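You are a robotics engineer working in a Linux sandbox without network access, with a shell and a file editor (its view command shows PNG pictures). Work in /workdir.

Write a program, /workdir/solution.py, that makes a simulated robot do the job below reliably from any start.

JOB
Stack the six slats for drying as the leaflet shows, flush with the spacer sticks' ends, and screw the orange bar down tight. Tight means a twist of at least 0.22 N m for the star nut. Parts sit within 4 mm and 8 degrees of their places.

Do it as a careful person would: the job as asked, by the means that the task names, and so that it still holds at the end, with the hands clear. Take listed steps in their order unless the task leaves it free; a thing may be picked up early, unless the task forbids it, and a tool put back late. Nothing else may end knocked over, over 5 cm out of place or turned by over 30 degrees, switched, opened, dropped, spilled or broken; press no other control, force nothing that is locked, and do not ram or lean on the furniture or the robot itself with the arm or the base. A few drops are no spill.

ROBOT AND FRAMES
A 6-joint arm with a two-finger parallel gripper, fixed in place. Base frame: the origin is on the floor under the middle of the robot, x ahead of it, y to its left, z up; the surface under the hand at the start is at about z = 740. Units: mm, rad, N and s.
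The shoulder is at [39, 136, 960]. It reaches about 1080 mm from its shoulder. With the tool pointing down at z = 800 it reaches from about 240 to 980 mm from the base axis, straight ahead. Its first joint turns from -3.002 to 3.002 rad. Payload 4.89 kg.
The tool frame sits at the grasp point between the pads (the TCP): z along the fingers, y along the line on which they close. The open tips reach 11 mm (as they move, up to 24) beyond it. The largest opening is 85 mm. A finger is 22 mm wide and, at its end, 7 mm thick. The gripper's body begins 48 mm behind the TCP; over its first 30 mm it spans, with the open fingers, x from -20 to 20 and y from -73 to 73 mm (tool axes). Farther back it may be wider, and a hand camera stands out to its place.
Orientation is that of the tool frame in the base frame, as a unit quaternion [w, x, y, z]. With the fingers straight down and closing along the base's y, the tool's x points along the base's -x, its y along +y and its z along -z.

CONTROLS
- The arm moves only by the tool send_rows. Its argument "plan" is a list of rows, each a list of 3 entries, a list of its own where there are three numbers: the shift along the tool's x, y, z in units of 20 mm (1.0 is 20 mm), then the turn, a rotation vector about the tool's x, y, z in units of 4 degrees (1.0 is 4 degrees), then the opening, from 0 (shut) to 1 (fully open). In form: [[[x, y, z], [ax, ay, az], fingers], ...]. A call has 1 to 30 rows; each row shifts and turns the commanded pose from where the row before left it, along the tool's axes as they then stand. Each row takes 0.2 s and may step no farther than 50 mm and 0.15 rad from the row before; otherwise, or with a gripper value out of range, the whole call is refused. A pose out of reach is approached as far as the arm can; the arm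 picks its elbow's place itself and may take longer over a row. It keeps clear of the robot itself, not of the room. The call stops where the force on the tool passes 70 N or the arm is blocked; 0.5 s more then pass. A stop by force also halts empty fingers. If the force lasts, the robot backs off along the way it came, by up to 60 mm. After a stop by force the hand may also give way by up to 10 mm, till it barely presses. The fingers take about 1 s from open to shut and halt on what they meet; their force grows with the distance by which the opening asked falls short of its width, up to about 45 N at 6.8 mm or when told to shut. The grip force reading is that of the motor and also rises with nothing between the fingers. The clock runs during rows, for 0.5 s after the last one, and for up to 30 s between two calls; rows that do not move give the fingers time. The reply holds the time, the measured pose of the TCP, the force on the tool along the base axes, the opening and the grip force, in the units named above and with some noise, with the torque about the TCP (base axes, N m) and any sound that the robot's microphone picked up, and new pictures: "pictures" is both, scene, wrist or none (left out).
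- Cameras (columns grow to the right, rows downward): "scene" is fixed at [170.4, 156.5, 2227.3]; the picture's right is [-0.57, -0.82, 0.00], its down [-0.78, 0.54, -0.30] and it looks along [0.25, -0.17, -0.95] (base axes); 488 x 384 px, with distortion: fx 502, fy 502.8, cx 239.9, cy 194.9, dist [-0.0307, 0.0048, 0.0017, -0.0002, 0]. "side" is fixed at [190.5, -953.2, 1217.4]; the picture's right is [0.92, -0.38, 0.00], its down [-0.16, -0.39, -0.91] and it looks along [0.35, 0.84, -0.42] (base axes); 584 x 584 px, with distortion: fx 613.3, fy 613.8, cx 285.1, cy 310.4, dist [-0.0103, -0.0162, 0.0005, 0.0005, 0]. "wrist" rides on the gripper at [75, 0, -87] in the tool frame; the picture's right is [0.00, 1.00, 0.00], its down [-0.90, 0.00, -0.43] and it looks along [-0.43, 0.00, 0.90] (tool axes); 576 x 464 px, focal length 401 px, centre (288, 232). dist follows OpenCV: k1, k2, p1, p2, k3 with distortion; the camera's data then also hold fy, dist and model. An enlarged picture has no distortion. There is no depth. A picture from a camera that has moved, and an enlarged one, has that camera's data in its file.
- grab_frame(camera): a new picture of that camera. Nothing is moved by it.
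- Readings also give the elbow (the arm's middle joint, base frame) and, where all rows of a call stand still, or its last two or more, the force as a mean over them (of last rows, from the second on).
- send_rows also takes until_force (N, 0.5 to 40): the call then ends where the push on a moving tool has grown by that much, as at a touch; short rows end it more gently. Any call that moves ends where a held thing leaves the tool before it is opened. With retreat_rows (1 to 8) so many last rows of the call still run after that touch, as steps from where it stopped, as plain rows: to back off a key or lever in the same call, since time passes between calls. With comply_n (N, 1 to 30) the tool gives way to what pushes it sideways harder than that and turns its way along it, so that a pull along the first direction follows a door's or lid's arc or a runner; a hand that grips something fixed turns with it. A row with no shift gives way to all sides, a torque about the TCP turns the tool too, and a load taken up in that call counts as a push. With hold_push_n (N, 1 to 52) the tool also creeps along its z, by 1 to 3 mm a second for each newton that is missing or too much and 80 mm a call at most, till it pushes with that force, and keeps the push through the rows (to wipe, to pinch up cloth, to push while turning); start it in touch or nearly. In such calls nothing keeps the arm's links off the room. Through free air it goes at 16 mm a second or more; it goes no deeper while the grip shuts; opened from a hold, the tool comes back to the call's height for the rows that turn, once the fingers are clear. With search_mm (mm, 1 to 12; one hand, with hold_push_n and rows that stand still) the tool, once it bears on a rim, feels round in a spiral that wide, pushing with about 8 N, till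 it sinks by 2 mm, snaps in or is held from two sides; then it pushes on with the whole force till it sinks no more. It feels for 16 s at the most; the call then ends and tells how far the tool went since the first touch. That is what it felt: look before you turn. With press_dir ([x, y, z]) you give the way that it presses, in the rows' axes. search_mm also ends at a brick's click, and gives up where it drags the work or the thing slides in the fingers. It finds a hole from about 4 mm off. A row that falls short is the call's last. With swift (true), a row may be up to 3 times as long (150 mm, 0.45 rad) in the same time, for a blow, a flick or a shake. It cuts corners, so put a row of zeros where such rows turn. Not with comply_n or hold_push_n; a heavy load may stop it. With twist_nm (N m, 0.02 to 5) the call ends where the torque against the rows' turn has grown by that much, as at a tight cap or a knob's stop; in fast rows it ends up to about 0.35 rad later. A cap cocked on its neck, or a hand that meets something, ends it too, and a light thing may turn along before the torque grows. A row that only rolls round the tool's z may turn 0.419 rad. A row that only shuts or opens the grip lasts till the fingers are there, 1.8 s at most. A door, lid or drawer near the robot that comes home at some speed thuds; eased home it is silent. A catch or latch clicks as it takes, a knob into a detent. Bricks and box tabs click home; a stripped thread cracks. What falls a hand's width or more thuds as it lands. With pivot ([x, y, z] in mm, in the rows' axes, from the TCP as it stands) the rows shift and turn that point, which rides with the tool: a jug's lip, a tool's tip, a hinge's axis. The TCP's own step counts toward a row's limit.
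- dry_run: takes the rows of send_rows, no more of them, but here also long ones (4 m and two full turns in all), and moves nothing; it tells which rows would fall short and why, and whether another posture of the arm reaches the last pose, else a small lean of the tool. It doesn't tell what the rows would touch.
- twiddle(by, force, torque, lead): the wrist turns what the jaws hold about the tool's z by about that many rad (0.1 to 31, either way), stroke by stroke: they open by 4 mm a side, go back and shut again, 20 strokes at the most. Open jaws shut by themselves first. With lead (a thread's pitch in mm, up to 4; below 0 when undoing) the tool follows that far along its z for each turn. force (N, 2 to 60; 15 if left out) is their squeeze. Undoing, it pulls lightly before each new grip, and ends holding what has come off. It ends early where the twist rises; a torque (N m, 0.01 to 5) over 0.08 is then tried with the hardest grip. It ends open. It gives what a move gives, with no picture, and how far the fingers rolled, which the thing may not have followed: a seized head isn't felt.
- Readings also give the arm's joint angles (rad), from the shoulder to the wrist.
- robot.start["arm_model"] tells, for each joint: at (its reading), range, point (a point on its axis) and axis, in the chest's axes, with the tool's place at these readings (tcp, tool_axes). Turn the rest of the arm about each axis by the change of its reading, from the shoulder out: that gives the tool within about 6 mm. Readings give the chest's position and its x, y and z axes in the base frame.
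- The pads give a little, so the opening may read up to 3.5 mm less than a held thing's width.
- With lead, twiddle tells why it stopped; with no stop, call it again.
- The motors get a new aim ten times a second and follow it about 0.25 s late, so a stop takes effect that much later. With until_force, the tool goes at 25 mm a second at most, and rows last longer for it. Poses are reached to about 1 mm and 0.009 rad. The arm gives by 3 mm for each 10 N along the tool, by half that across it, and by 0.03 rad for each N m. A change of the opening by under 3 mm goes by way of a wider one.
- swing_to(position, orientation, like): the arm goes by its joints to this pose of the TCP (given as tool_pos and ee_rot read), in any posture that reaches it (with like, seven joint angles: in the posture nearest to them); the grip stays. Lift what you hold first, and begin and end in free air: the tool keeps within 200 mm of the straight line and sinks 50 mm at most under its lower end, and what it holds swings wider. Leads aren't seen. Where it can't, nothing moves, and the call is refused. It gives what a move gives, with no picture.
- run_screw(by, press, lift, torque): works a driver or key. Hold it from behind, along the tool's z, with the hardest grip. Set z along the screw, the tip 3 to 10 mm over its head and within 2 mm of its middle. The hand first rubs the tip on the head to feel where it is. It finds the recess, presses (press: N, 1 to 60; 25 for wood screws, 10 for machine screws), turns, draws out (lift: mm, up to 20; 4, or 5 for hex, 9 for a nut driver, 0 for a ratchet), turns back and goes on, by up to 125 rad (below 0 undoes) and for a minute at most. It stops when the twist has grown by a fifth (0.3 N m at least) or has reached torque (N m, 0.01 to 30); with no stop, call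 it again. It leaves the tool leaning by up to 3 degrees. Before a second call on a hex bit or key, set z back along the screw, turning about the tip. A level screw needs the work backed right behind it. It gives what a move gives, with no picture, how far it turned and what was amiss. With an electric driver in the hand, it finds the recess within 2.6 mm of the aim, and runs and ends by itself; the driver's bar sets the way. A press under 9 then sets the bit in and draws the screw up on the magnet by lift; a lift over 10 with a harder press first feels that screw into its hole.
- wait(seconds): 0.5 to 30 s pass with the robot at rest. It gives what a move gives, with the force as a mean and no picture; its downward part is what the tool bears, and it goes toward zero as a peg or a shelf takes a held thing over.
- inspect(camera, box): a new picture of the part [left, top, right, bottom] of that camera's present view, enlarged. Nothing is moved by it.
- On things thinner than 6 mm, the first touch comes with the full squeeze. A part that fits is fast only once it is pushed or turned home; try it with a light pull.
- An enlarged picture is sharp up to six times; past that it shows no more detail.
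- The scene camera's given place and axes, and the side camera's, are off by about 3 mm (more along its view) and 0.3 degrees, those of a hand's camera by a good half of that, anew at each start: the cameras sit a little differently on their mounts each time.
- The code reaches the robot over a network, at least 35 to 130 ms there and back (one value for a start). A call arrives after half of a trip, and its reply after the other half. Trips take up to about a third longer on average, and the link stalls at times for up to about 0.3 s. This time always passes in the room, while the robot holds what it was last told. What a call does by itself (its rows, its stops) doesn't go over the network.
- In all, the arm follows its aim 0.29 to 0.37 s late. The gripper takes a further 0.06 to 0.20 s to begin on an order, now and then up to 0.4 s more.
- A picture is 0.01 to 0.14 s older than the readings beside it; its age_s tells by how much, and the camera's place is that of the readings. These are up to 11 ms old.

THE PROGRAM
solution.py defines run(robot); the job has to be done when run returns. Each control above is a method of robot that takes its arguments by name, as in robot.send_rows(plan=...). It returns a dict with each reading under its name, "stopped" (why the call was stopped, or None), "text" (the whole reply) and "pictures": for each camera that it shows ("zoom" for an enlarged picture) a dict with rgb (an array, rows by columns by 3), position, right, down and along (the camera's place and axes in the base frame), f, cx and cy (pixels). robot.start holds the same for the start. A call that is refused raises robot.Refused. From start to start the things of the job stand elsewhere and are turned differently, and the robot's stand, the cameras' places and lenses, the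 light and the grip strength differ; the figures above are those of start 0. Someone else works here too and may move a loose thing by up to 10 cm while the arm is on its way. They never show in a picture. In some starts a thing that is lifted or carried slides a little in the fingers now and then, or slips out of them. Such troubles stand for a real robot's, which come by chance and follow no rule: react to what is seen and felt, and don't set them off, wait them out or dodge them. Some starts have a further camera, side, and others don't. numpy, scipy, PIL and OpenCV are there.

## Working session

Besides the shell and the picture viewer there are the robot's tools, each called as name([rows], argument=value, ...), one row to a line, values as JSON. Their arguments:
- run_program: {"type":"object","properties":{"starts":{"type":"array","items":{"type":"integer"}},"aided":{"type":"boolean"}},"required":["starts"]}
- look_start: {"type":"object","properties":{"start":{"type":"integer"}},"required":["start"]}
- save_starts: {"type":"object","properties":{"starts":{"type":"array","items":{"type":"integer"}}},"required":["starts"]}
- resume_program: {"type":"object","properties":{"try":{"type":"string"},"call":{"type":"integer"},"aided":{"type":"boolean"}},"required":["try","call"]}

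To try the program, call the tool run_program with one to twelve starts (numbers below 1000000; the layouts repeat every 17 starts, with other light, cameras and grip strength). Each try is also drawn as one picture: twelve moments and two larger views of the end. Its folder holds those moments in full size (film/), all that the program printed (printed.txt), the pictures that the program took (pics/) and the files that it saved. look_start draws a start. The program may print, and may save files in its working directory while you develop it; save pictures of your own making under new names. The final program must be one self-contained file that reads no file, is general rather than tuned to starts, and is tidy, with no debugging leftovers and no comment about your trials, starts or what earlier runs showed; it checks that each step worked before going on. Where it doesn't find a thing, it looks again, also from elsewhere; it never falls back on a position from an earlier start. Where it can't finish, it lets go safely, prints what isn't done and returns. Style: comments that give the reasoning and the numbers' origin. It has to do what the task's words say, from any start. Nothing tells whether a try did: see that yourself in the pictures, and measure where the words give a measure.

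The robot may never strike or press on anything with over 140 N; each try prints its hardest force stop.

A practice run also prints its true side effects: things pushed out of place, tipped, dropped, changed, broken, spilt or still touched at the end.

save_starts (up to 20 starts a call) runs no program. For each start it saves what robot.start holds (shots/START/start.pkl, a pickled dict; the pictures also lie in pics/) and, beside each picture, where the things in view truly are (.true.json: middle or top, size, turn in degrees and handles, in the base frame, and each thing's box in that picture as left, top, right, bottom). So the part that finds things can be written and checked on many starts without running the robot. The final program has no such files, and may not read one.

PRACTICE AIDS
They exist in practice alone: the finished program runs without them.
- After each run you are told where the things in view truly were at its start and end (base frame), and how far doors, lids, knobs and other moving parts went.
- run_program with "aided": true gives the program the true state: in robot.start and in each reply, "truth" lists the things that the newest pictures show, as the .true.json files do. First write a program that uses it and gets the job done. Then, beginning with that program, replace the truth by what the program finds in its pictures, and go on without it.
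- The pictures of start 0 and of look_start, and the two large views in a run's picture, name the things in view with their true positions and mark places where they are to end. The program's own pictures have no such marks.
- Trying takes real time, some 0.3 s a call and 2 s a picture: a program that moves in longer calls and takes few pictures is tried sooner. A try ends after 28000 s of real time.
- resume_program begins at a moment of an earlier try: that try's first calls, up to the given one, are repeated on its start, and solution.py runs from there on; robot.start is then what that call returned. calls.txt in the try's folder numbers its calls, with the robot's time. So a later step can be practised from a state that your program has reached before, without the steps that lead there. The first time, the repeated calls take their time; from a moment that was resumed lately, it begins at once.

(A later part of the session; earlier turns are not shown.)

```bash
cd /workdir; tail -7 /tmp/cases.txt; grep -B12 -A3 REOPEN runs/020_start26/log.txt | cut -c1-150; grep -B14 "does not go into" runs/020_start21/log.txt | cut -c1-150;  grep -B14 "does not go into" runs/020_start17/log.txt | cut -c1-150; grep -B6 -A3 "not where it was" runs/020_start20/log.txt | cut -c1-250
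```

```text
020_start24_596    r nut OK   err   0.7 sup 0.73 true [-71.   6. 865.] tilt 63 (-71,6,865) 24s 392MB
020_start24_657    r nut OK   err   1.0 sup 0.81 true [-44.  46. 848.] tilt 180 (-44,46,849) 28s 402MB
020_start24_706    r nut OK   err   1.0 sup 0.69 true [-178.   90.  756.] tilt 90 (-178,90,757) 25s 392MB
020_start24_798    r nut OK   err   0.9 sup 0.71 true [ 29.  39. 853.] tilt 90 (30,38,853) 24s 402MB
020_start24_847    r nut OK   err   1.1 sup 0.78 true [ 29.  39. 853.] tilt 90 (30,38,854) 24s 412MB
020_start32_536    s bar OK   err   0.2 sup 0.97 true [   4. -108.  804.] tilt 37 (4,-108,804) 26s 402MB
020_start32_583    s bar OK   err   0.9 sup 0.95 true [165. -74. 749.] tilt 3 (164,-74,750) 26s 412MB
[378]     feel True (11.3,40.2,797.8|[ 0.2 -0.2  0. ]) err [31.2  0.1] F [ 0.2  0.  -0.3]
[384]     feel True (14.4,40.0,798.0|[ 0.3 -0.2  0. ]) err [ 0.4 -0.2] F [0.4 0.5 1.5]
[386]   let go (14.4,40.0,798.0|[ 0.3 -0.2  0. ])
[389]   drift (2.4,0.1,-4.2|[-0.  -0.3 -0.1])
[390]   seen (-2.1,37.8,793.0|[0.  0.  0.1]) sup 0.73 truth-est [15.9  0.8 -0.5] yaw -0.1 tilt 0 call 185
[406] TOOK slat (-404.7,-57.3,740.0|[-0.   0.  80.2]) cost -5 plain True w 50.0 F 25.4 call 195
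[412]   held (-0.0,-0.2,-25.0|[ 0.  -0.2 -0.1]) sup 0.84 truth-est [1.5 0.4 0.2] yaw -0.1 tilt 0 call 197
[422]     feel True (10.6,-40.7,792.4|[ 0.1 -0.1 -0. ]) err [-1.5 -0.7] F [-0.1  1.2  0.6]
[428]     feel True (-4.1,-40.1,796.7|[0.1 0.  0.1]) err [15.9 -0.1] F [ 1.6 -0.1 -0.7]
[434]     feel True (-1.6,-40.2,792.4|[ 0.  -0.   0.1]) err [-0.3 -0.2] F [-0.4  0.9  0.3]
[436]   let go (-1.6,-40.2,792.4|[ 0.  -0.   0.1])
[462]   round [  0.  40. 793.] 4
[462] REOPEN slat 793.0 (13.7,38.1,793.0|[0.  0.  0.2])
[462]   seen (0.0,-40.5,793.0|[ 0.   0.  -0.1]) sup 0.89 truth-est [-0.2  0.1 -0.5] yaw 0.1 tilt 0 call 221
[481] TOOK slat (13.5,38.5,793.0|[0.  0.  0.3]) cost -5 plain True w 50.0 F 25.5 call 230
[484]   held (-0.1,-0.1,-25.0|[-0.   0.   0.2]) sup 0.80 truth-est [ 0.   0.3 -0.1] yaw -0.2 tilt 0 call 232
[1076] TOOK slat (307.2,-92.7,740.0|[-0.  -0.  92.6]) cost -5 plain True w 50.1 F 42.8 call 476
[1082]   held (0.2,-0.4,-23.6|[ 0.  -0.   0.2]) sup 0.83 truth-est [-0.7  0.1  0.5] yaw -0.2 tilt 0 call 478
[1099]     feel True (11.6,40.1,821.9|[ 0.2 -0.3 -0.3]) err [-0.5  0. ] F [-0.6  0.5  0.2]
[1107]     feel True (-2.3,40.6,825.6|[ 0.3 -0.2 -0.3]) err [17.6  0.5] F [ 0.8  0.6 -1.7]
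[1110]     feel True (0.7,40.3,822.1|[ 0.2 -0.3 -0.3]) err [0.3 0.2] F [-0.1  0.9  0.6]
[1112]   let go (0.7,40.3,822.1|[ 0.2 -0.3 -0.3])
[1116]   seen (1.3,39.9,822.0|[ 0.   0.  -0.5]) sup 0.81 truth-est [-0.9  1.  -0.5] yaw 0.6 tilt 0 call 492
[1133] TOOK slat (-300.1,-59.4,740.0|[ 0.   0.  69.8]) cost -5 plain True w 49.8 F 42.9 call 503
[1138]   held (0.2,0.5,-22.0|[-0.1  2.2 -0.4]) sup 0.90 truth-est [ 0.6 -0.3 -1.8] yaw 0.7 tilt 0 call 505
[1145]     feel True (12.2,-39.9,826.2|[ 0.1  0.4 -0. ]) err [0.3 0. ] F [0.8 0.  0.4]
[1148]   held (1.7,0.2,-22.2|[-0.1  2.  -0.3]) sup 0.79 truth-est [-1.   0.3 -0.7] yaw -0.1 tilt 2 call 510
[1155]     feel True (13.8,-39.2,826.0|[0.  0.2 0.1]) err [1.8 0.8] F [-0.2 -0.9  0.2]
[1158]   held (1.7,0.5,-22.2|[-0.1  2.  -0.3]) sup 0.89 truth-est [-1.5 -0.3 -0.9] yaw -0.0 tilt 2 call 515
[1166]     feel True (13.1,-39.9,825.7|[-0.1  0.4  0.1]) err [1.2 0.1] F [ 0.8 -0.6 -1. ]
[1166] SETBACK in place the slat does not go into its place call 518 (10.7,-40.5,847.9|[ -0.6 178.4   0.1])
[1582]   held (0.2,0.3,-23.3|[-0.   0.  -0.1]) sup 0.85 truth-est [-1.1 -0.4 -0.6] yaw 0.1 tilt 0 call 641
[1591]     feel True (11.7,41.0,822.0|[-0.2  0.  -0.1]) err [-0.3  1. ] F [ 0.6 -0.2 -0.5]
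[1598]     feel True (-1.5,39.0,826.2|[-0.2 -0.  -0.1]) err [18.5 -0.9] F [ 0.5 -0.6 -1.4]
[1600]     feel True (1.5,40.2,822.0|[-0.2  0.  -0.1]) err [0.3 0.2] F [ 0.6 -0.9  0.2]
[1602]   let go (1.5,40.2,822.0|[-0.2  0.  -0.1])
[1606]   seen (-0.0,39.9,822.0|[ 0.  -0.  -0.2]) sup 0.92 truth-est [ 0.8  0.4 -0.5] yaw 0.2 tilt 0 call 654
[1623] TOOK slat (-414.4,-46.2,740.0|[ 0.   0.  95.5]) cost 11 plain True w 50.7 F 34.7 call 664
[1628]   drift (-0.6,1.1,4.1|[-0.1  0.1  0.2])
[1629]   held (-1.2,0.2,-28.7|[-0.   0.2  0. ]) sup 0.86 truth-est [ 1.7 -1.1  0.3] yaw -0.2 tilt 8 call 666
[1636]     feel True (12.3,-41.4,825.1|[-0.   0.1 -0. ]) err [ 0.3 -1.4] F [ 0.1 -0.5 -0.1]
[1639]   held (-1.0,0.1,-28.8|[-0.   0.2  0.1]) sup 0.87 truth-est [ 0.9 -0.7  0.6] yaw -0.1 tilt 8 call 671
[1646]     feel True (13.1,-40.4,825.0|[ 0.  -0.   0.1]) err [ 1.1 -0.5] F [ 0.2 -0.3  0.2]
[1649]   held (-1.1,-0.1,-28.9|[-0.   0.2  0.1]) sup 0.89 truth-est [ 1.5 -0.6  0.8] yaw -0.1 tilt 8 call 676
[1656]     feel True (11.8,-39.1,824.9|[ 0.1 -0.   0.1]) err [-0.2  0.8] F [ 0.2  0.6 -0.1]
[1656] SETBACK in place the slat does not go into its place call 679 (12.7,-39.1,853.8|[  0.1 179.8   0.1])
[1508]   let go (-84.7,0.1,808.0|[-0.2 -0.2 90. ])
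[1515]   seen (-84.7,0.1,808.0|[ 0.   0.  90.1]) sup 0.96 truth-est [ 0.  -0.6  0. ] yaw 0.0 tilt 180 call 520
[1535] TOOK spacer stick (270.0,204.5,740.0|[ 0.   0.  22.6]) cost 38 plain False w 22.1 F 22.7 call 529
[1545]     feel True (270.6,89.8,740.2|[ 0.  -0.2 22.6]) err [ 0.5 -0.2] F [0.8 0.3 0.1]
[1547]   let go (270.6,89.8,740.2|[ 0.  -0.2 22.6])
[1586]   round [270.6  89.8 747. ] 4
[1586] SETBACK in take the spacer stick is not where it was call 546 (270.6,120.0,940.5|[127.4 127.    0.1])
[1616]   round [270.6 120.  940.5] 4
[1653] loose slat(297,-105,740;0.93) bar(-22,-183,740;0.93) nut(-313,49,740;0.91) nut(145,-81,740;0.89) slat(-330,-118,740;0.80) stick(211,16,740;0.86)
[1695] TOOK spacer stick (210.9,16.1,740.0|[ 0.  -0.  21.1]) cost -5 plain True w 22.2 F 22.4 call 577
```

```bash
cd /workdir; ls; ls dev; wc -l src/*.py; cat dev/build.sh
```

```text
__pycache__
dev
pics
runs
shots
solution.py
src
start0
a.png
b.png
build.sh
cal.pkl
calls.py
cases
cases.py
col.py
drop.py
drops.py
e1.py
e2.py
e3.py
e4.py
e5.py
layouts.pkl
lib.py
load.py
m.py
m_scene0.png
m_scene1.png
m_side0.png
m_side1.png
m_wrist0.png
m_wrist1.png
mkcases.py
mont.py
sheet.py
src_012
src_018
src_020
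stress.py
stress2.py
sum.py
t1.py
t10.py
t11.py
t12.py
t13.py
t14.py
t1b.py
t2.py
t3.py
t4.py
t5.py
t6.py
t7.py
t8.py
t9.py
tail.py
top.py
tri.py
  262 src/a_geom.py
  522 src/b_vision.py
  195 src/c_arm.py
  897 src/d_job.py
 1876 total
cd /workdir
if [ "$1" = final ]; then cat src/*.py > solution.py
elif [ -n "$1" ]; then (cat src/*.py dev/tail.py; echo "SEED=${2:-0}"; cat dev/$1.py) > solution.py
else cat src/*.py dev/tail.py > solution.py; fi
python3 -m py_compile solution.py; python3 -m pyflakes solution.py 2>/dev/null; wc -l solution.py
```

```bash
cd /workdir; cat src/a_geom.py; cat src/c_arm.py
```

```text
"""Stack six slats on the drying jig with spacer sticks, and clamp them under the press bar.

The leaflet's order is kept: two slats, two sticks, two slats, two sticks, two slats, the bar, the
two star nuts. Every step is look, grasp, look at the part in the hand, set down by touch, look
again. A part that was moved, has slid or has fallen is found anew and the step is repeated.

All planning is done in the bench frame, which is taken from the bolted-down jig: the origin is
midway between its rods, x runs along the rods' line away from its end wall, y away from the
robot, and z is the robot's own. A pose is a 4 x 4 matrix. Units: mm, rad, N and N m.
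"""
import contextlib
import functools
import itertools

import cv2
import numpy as np
from scipy.spatial.transform import Rotation

# Heights, from the task's bench height and the jig's and parts' measured sizes.
BENCH = 740.0
BEARER_TOP = BENCH + 24.0
END_WALL_TOP = BENCH + 90.0
SHANK_TOP = BENCH + 100.0        # where a rod's thread ends on its thicker shank
ROD_TOP = BENCH + 123.0
ROD_X = 85.0                    # the rods stand 170 mm apart, like the bar's holes
COURSE = 29.0                   # a slat of 15 mm and a stick of 14 mm
SLAT_Y = 40.0                   # flush: half a stick (65) less half a slat (25)
CARRY_Z = ROD_TOP + 47.0        # the TCP is up to 32 mm over a held part's foot: 15 mm to spare

# The stretch of bench that is searched for parts. Farther right lies the next job's cardboard,
# and farther back the arm does not reach.
BENCH_X = (-600.0, 680.0)
BENCH_Y = (-275.0, 390.0)


# ---------------------------------------------------------------------------------- geometry

def shift(x=0.0, y=0.0, z=0.0):
    pose = np.eye(4)
    pose[:3, 3] = x, y, z
    return pose


def turn(x=0.0, y=0.0, z=0.0):
    pose = np.eye(4)
    pose[:3, :3] = Rotation.from_rotvec([x, y, z]).as_matrix()
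    return pose


def flat(x, y, z, yaw=0.0):
    return shift(x, y, z) @ turn(z=yaw)


def twist(six):
    """The pose that shifts by the first three numbers and turns by the last three."""
    return shift(*six[:3]) @ turn(*six[3:])


def inverse(pose):
    result = np.eye(4)
    result[:3, :3] = pose[:3, :3].T
    result[:3, 3] = -pose[:3, :3].T @ pose[:3, 3]
    return result


def apply(pose, points):
    return np.asarray(points, float) @ pose[:3, :3].T + pose[:3, 3]


def rotvec(pose):
    return Rotation.from_matrix(pose[:3, :3]).as_rotvec()


def heading(pose):
    return np.arctan2(pose[1, 0], pose[0, 0])


def lean(tool):
    """The angle between the fingers and straight down."""
    return np.arccos(np.clip(-tool[2, 2], -1, 1))


def wrap(angle, period=2 * np.pi):
    return (angle + period / 2) % period - period / 2


def at_height(pose, z):
    return shift(z=z - pose[2, 3]) @ pose


def apart(a, b):
    """The level distance between two poses."""
    return np.linalg.norm(a[:2, 3] - b[:2, 3])


def ramp(values, zero, one):
    return np.clip((values - zero) / (one - zero), 0.0, 1.0)


# Fingers down, with the hand camera behind them and looking along the frame's +x.
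DOWN = turn(y=np.pi)


class Box:
    """A solid block, used both as an obstacle and as something that hides the view."""

    def __init__(self, xs, ys, zs, pose=np.eye(4)):
        limits = np.sort(np.array([xs, ys, zs], float))
        self.half = (limits[:, 1] - limits[:, 0]) / 2
        self.pose = pose @ shift(*limits.mean(axis=1))
        extent = np.abs(self.pose[:3, :3]) @ self.half
        self.low, self.high = self.pose[:3, 3] - extent, self.pose[:3, 3] + extent

    def at(self, pose):
        return Box(*np.outer(self.half, [-1, 1]), pose @ self.pose)

    def distance(self, points):
        over = np.abs(apply(inverse(self.pose), points)) - self.half
        return np.linalg.norm(np.maximum(over, 0), axis=-1) + np.minimum(over.max(axis=-1), 0)

    def entry(self, eye, rays):
        """At what multiple of its length each ray from the eye enters the block, if at all."""
        start, rays = apply(inverse(self.pose), eye), rays @ self.pose[:3, :3] + 1e-9
        a, b = (-self.half - start) / rays, (self.half - start) / rays
        enter, leave = np.minimum(a, b).max(axis=-1), np.maximum(a, b).min(axis=-1)
        return np.where((enter < leave) & (leave > 0), enter, np.inf)

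    def hides(self, eye, points):
        """Whether the lines of sight enter the block before their last 2 mm."""
        return self.entry(eye, points - eye) < 1 - 2 / np.linalg.norm(points - eye, axis=-1)

    def surface(self, spacing):
        axes = [np.linspace(-h, h, int(np.ceil(2 * h / spacing)) + 1) for h in self.half]
        grid = np.stack(np.meshgrid(*axes), axis=-1).reshape(-1, 3)
        return apply(self.pose, grid[(np.abs(grid) > self.half - 1e-6).any(axis=1)])


def clearance(points, obstacles):
    """The least distance from points to obstacles, as far as it is under 40 mm."""
    low, high = points.min(axis=0) - 40, points.max(axis=0) + 40
    return min([40.0] + [box.distance(points).min() for box in obstacles
                         if (box.low < high).all() and (box.high > low).all()])


def rectangle(x0, x1, y0, y1):
    return np.array([[x0, y0], [x1, y0], [x1, y1], [x0, y1]], float)


def circle(x, y, radius, count=20):
    angle = np.arange(count) * 2 * np.pi / count
    return np.column_stack([x + radius * np.cos(angle), y + radius * np.sin(angle)])


def rim(outline, z, facing, spacing=4.0):
    """Samples of a prism's upper (facing 1) or lower (-1) rim; the outline runs anticlockwise.

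    A sample holds the point, the edge's direction and the normals of its two faces.
    """
    samples = []
    for a, b in zip(outline, np.roll(outline, -1, axis=0)):
        length = np.linalg.norm(b - a)
        dx, dy = (b - a) / length
        count = max(1, int(length / spacing))
        for k in (np.arange(count) + 0.5) / count:
            samples.append([[*(a + k * (b - a)), z], [dx, dy, 0], [0, 0, facing], [dy, -dx, 0]])
    return np.array(samples, float)


def corners(outline, z0, z1):
    """Samples of a prism's upright edges, where its outline turns outward by a right angle."""
    samples = []
    for a, b, c in zip(np.roll(outline, 1, axis=0), outline, np.roll(outline, -1, axis=0)):
        (ux, uy), (vx, vy) = (way / np.linalg.norm(way) for way in (b - a, c - b))
        if ux * vy - uy * vx > 0.9:
            samples += [[[*b, z], [0, 0, 1], [uy, -ux, 0], [vy, -vx, 0]]
                        for z in np.arange(z0 + 2.5, z1 - 1, 3.0)]
    return np.array(samples, float).reshape(-1, 4, 3)


def prism(outline, z0, z1):
    return np.concatenate([rim(outline, z1, 1, 3.0), rim(outline, z0, -1, 3.0),
                           corners(outline, z0, z1)])


class Kind:
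    """A kind of loose part. Its frame is in the middle of its foot, with x along its length.

    Its body has the outline from the height neck upward; one without a neck is alike both ways up.
    """

    def __init__(self, name, outline, height, grip, blocks, holes=(), bore=0.0, neck=0.0, ways=2):
        self.name, self.outline, self.height, self.grip = name, outline, height, grip
        self.period = 2 * np.pi / ways
        self.ways = [turn(z=k * self.period) for k in range(ways)]
        flipped = [] if neck else [way @ shift(z=height) @ turn(x=np.pi) for way in self.ways]
        self.symmetries = self.ways + flipped
        self.radius = np.linalg.norm(outline, axis=1).max()
        self.boxes = [Box(xs, ys, (0, height)) for xs, ys in blocks]
        # With its middle among the points, a part that is seen twice overlaps itself.
        self.points = np.vstack([box.surface(12.0) for box in self.boxes] + [[0, 0, height / 2]])
        self.edges = prism(outline, neck, height)
        self.holes = np.concatenate([np.zeros((0, 4, 3))] + [
            rim(circle(x, 0, bore / 2)[::-1], height, 1) for x in holes])


def star_outline():
    """Six lobes, 38 mm over the tips and 33 mm over two pairs of them."""
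    angle = np.arange(72) * np.pi / 36
    radius = 16.2 + 3.25 * (0.5 + 0.5 * np.cos(6 * angle)) ** 1.3
    return np.column_stack([radius * np.cos(angle), radius * np.sin(angle)])


BAR_HALF = np.array([[72, -65], [98, -65], [98, 65], [72, 65], [72, 14], [-72, 14]], float)
# The wooden parts' edges are eased, so their outlines show 0.2 mm inside their faces.
SLAT = Kind("slat", rectangle(-119.8, 119.8, -24.8, 24.8), 15.0, 50.0, [((-120, 120), (-25, 25))])
STICK = Kind("spacer stick", rectangle(-65, 65, -10.8, 10.8), 14.0, 22.0, [((-65, 65), (-11, 11))],
             holes=[0], bore=9.5)
BAR = Kind("press bar", np.concatenate([BAR_HALF, -BAR_HALF]), 12.0, 28.0,
           [((-72, 72), (-14, 14)), ((72, 98), (-65, 65)), ((-98, -72), (-65, 65))],
           holes=[-ROD_X, ROD_X], bore=9.5)
NUT = Kind("star nut", star_outline(), 22.0, 33.0, [((-17.5, 17.5), (-16.5, 16.5))],
           holes=[0], bore=8.3, neck=10.0, ways=6)
KINDS = (SLAT, BAR, STICK, NUT)
# The nut stands on a brass collar, 22 mm across. The knob hides it from steeper than 30 degrees.
COLLAR = rim(circle(0, 0, 11.0), 0.0, -1)
COLLAR[:, 3] = 0.87 * COLLAR[:, 3] + 0.5 * COLLAR[:, 2]

BENCH_TOP = Box((-900, 900), (-900, 900), (0, BENCH))
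FAR_SIDE = Box((-900, 900), (BENCH_Y[1], 900), (0, 2500))
PLATE = Box((-135, 135), (-78, 78), (BENCH, BENCH + 5))
END_WALL = Box((-127, -123), (-65.5, 65.5), (BENCH, END_WALL_TOP))
BEARERS = [Box((x - 11, x + 11), (-65, 65), (BENCH, BEARER_TOP)) for x in (-ROD_X, ROD_X)]
RODS = [Box((x - 4, x + 4), (-4, 4), (BENCH, ROD_TOP)) for x in (-ROD_X, ROD_X)]
JIG_SOLIDS = [END_WALL] + BEARERS + RODS
PLATE_EDGES = rim(rectangle(-135, 135, -78, 78), BENCH + 5, 1)
JIG_EDGES = np.concatenate(
    [PLATE_EDGES, rim(rectangle(-127, -123, -65.5, 65.5), END_WALL_TOP, 1)]
    + [rim(rectangle(x - 11, x + 11, -65, 65), BEARER_TOP, 1) for x in (-ROD_X, ROD_X)])


def tip_reach(width):
    """How far the fingertips stand beyond the TCP; they swing forward as they close."""
    return np.interp(width, [0, 22, 33, 40, 50, 62, 85], [24.2, 24.3, 23.6, 22.7, 21.2, 18.5, 11.1])


def finger_boxes(width):
    """Pad, its back, knuckle and links of both fingers, in the tool frame."""
    h, tip = width / 2, tip_reach(width)
    outer = np.interp(width, [30, 60, 85], [65, 68, 73.5])
    boxes = []
    for s in (-1, 1):
        boxes += [Box((-11, 11), (s * h, s * (h + 7)), (tip - 38, tip)),
                  Box((-8, 8), (s * (h + 7), s * (h + 13)), (tip - 40, tip - 5)),
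                  Box((-19.5, 19.5), (s * (h - 1), s * (h + 15)), (-50, tip - 38)),
                  Box((-14, 14), (s * (h + 15), s * (h + 31)), (-50, tip - 40)),
                  Box((-20, 20), (0, s * outer), (-92, -48))]
    return boxes


# The gripper's round body, the block on its back, and the camera with its bracket.
HAND_BODY = [Box((-38, 38), (-38, 38), (-200, -78)), Box((-56, -38), (-15, 15), (-130, -78)),
             Box((38, 105), (-18, 18), (-130, -77))]


# --------------------------------------------------------------------------------------- arm

# The arm's build, as robot.start["arm_model"] gives it.
SHOULDER = np.array([60.0, 0.0, 960.0])     # on the first joint's axis
SIDE_STEP = 134.0               # the hand works this far to the left of that axis
WRIST_LINK = 100.0
HAND_LENGTH = 242.0             # from the wrist's centre to the TCP
LONGEST_SPAN = 805.0            # upper arm and forearm are 817 mm; the elbow stays a little bent
SHORTEST_SPAN = 230.0           # nearer, the hand would come close to the upper arm
RIGHTMOST = -1.88               # of the first joint: from -1.93 on, the arm meets the robot's body
LAST_JOINT_RANGE = 2.95         # its stops are at 3.05
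WRIST_RADIUS = 60.0


class Setback(Exception):
    """A step did not work out, and may be tried again after a new look."""


class OutOfReach(Setback):
    """The arm has stopped short of its aim without having met anything."""


class NotSeen(Setback):
    """A part that is needed now has not been found."""


def posture(tool):
    """For a tool pose in the base frame: the first and the last joint's angles, the span from
    shoulder to forearm's end, and the places of the three wrist joints."""
    wrist = tool[:3, 3] - HAND_LENGTH * tool[:3, 2]
    dx, dy, _ = wrist - SHOULDER
    first = np.arctan2(dy, dx) - np.arcsin(min(1.0, SIDE_STEP / np.hypot(dx, dy)))
    left = np.array([-np.sin(first), np.cos(first), 0.0])
    link = np.cross(tool[:3, 2], left)
    link /= np.linalg.norm(link)
    last = np.arctan2(tool[:3, 0] @ np.cross(link, tool[:3, 2]), -tool[:3, 0] @ link)
    inner = wrist - WRIST_LINK * link
    forearm = inner - SIDE_STEP * left
    return first, last, np.linalg.norm(forearm - SHOULDER), np.array([wrist, inner, forearm])


@functools.lru_cache(maxsize=None)
def hand_points(width):
    return np.concatenate([box.surface(6.0) for box in finger_boxes(width)]
                          + [box.surface(12.0) for box in HAND_BODY])


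def between(a, b, share, spin=0.0):
    """The pose that share of the way from a to b, turning by about spin round the vertical."""
    rest = rotvec(inverse(turn(z=spin) @ a) @ b)
    pose = turn(z=share * spin) @ a @ turn(*(share * rest))
    pose[:3, 3] = a[:3, 3] + share * (b[:3, 3] - a[:3, 3])
    return pose


class Hand:
    """Moves the tool to poses in the bench frame, and takes pictures with its camera.

    Rows are steps from the robot's last aim, which it does not report; so the aim is kept here.
    The trim is what must be added to a pose, in the place being worked at, to really get there.
    """

    def __init__(self, robot):
        self.robot = robot
        self.frame, self.mount, self.grey = np.eye(4), np.eye(4), 0.0
        self.opening = 85.0
        self.read(robot.start)
        self.aim, self.trim = self.pose, np.zeros(3)

    def pose_in(self, reply):
        w, x, y, z = reply["ee_rot"]
        pose = shift(*reply["tool_pos"])
        pose[:3, :3] = Rotation.from_quat([x, y, z, w]).as_matrix()
        return inverse(self.frame) @ pose

    def read(self, reply):
        self.reply, self.pose, self.width = reply, self.pose_in(reply), reply["width"]
        self.force = self.frame[:3, :3].T @ (reply.get("mean force") or reply["wrist_force"])

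    def use_frame(self, frame):
        self.aim = inverse(frame) @ self.frame @ self.aim
        self.frame = frame
        self.read(self.reply)

    def view(self, reply):
        fingers = [box.at(self.pose_in(reply)) for box in finger_boxes(reply["width"])]
        return View(reply["pictures"]["wrist"], self.frame, self.mount, self.grey, fingers)

    def reaches(self, pose, spare=0.0):
        first, last, span, _ = posture(self.frame @ pose)
        return (SHORTEST_SPAN + spare < span <= LONGEST_SPAN - spare
                and first >= RIGHTMOST and abs(last) < LAST_JOINT_RANGE)

    def within_reach(self, pose):
        """The pose, drawn to the left and in toward the robot as far as need be."""
        inward = (apply(inverse(self.frame), SHOULDER) - pose[:3, 3]) * [1, 1, 0]
        inward *= 3 / np.linalg.norm(inward)
        while posture(self.frame @ pose)[0] < RIGHTMOST:
            pose = shift(*np.cross(inward, [0, 0, 1])) @ pose
        while posture(self.frame @ pose)[2] > LONGEST_SPAN:
            pose = shift(*inward) @ pose
        return pose

    def room(self, pose, width, obstacles):
        """The clearance of the hand and the wrist."""
        joints = apply(inverse(self.frame), posture(self.frame @ pose)[3])
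        return min([clearance(apply(pose, hand_points(round(width))), obstacles)]
                   + [box.distance(joints).min() - WRIST_RADIUS for box in obstacles
                      if box.high[2] > CARRY_Z])

    def line(self, start, goal, step):
        """Poses at most step mm and 0.13 rad apart. The turn goes the way round that keeps the
        last joint between its stops, which is not always the shorter one."""
        (first0, last0, *_), (first1, last1, *_) = (posture(self.frame @ p) for p in (start, goal))
        spin = (first1 - first0) - (last1 - last0)
        rest = np.linalg.norm(rotvec(inverse(turn(z=spin) @ start) @ goal))
        count = int(max(np.linalg.norm(goal[:3, 3] - start[:3, 3]) / step,
                        (abs(spin) + rest) / 0.13)) + 1
        return [between(start, goal, (k + 1) / count, spin) for k in range(count)]

    def follow(self, poses, still=0, picture=False, **options):
        """Runs through the poses and rests for some rows. Returns whether it felt a touch."""
        rows, previous = [], self.aim
        for pose in [*poses, *[poses[-1] if poses else self.aim] * still]:
            step = inverse(previous) @ pose
            rows.append(([(step[:3, 3] / 20).round(6).tolist(),
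                          (rotvec(step) / np.radians(4)).round(6).tolist(),
                          float(self.opening / 85)], pose))
            previous = pose
        while rows:
            call, rows = rows[:30], rows[30:]
            shown = {"pictures": "wrist"} if picture and not rows else {}
            self.read(self.robot.send_rows(plan=[row for row, _ in call], **options, **shown))
            start, self.aim, stopped = self.aim, call[-1][1], self.reply["stopped"]
            way = self.aim[:3, 3] - start[:3, 3]
            if stopped and "as was asked" in stopped:
                # After a touch the aim stays on the rows' line, level with the tool.
                share = (self.pose[:3, 3] + self.trim - start[:3, 3]) @ way / (way @ way + 1e-9)
                self.aim = shift(*(share * way)) @ start
                return True
            error = inverse(self.aim) @ self.pose
            if (stopped or np.linalg.norm(error[:3, 3]) > 10 + 0.02 * np.linalg.norm(way)
                    or np.linalg.norm(rotvec(error)) > 0.06):
                self.rest()
                if stopped:
                    raise Setback(stopped.split(";")[0])
                raise OutOfReach("the arm fell short of its aim")
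        return False

    def rest(self, **options):
        """Lets the arm come to rest, and takes its pose there for the robot's aim."""
        row = [[0, 0, 0], [0, 0, 0], float(self.opening / 85)]
        self.read(self.robot.send_rows(plan=[row] * 3, **options))
        self.aim, self.trim = self.pose, np.zeros(3)

    def shed_drift(self):
        """Each touch leaves the robot's aim a little off the one kept here. In free air, what
        exceeds the arm's own error (1 mm, 0.009 rad) is put down to that."""
        error = inverse(self.aim) @ self.pose
        six, own = np.r_[error[:3, 3], rotvec(error)], np.repeat([1.0, 0.007], 3)
        self.aim = self.aim @ twist(six - np.clip(six, -own, own))

    def move(self, goal, step=40.0, **options):
        return self.follow(self.line(self.aim, shift(*self.trim) @ goal, step), **options)

    def feel(self, goal, step=1.0, force=3.0, **options):
        """Moves until a touch. The arm stops 0.3 s late and is as stiff as 3.3 N a mm, so rows of
        1 mm add about 5 N to the force asked for."""
        return self.move(goal, step, until_force=force, **options)

    def settle(self, goal, within=0.4, point=(0, 0, 0)):
        """Brings a point of the tool to its place more closely than one move does. The joints
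        overshoot when they reverse, so only half of the error is taken out at a time."""
        for _ in range(4):
            self.move(goal, 10.0)
            error = apply(goal, point) - apply(self.pose, point)
            if np.linalg.norm(error[:2]) < within and abs(error[2]) < 2 * within:
                break
            self.trim = np.clip(self.trim + 0.55 * error, -5, 5)

    def grip(self, opening):
        self.opening = min(opening, 85.0)
        self.follow([], still=3)

    def look(self):
        """A picture at rest; the first row lets the arm, which lags, catch up."""
        self.follow([], still=1, picture=True)
        return self.view(self.reply)

    def twiddle(self, **options):
        self.read(self.robot.twiddle(**options))
        self.aim, self.trim, self.opening = self.pose, np.zeros(3), self.width
        return self.reply["text"]
```

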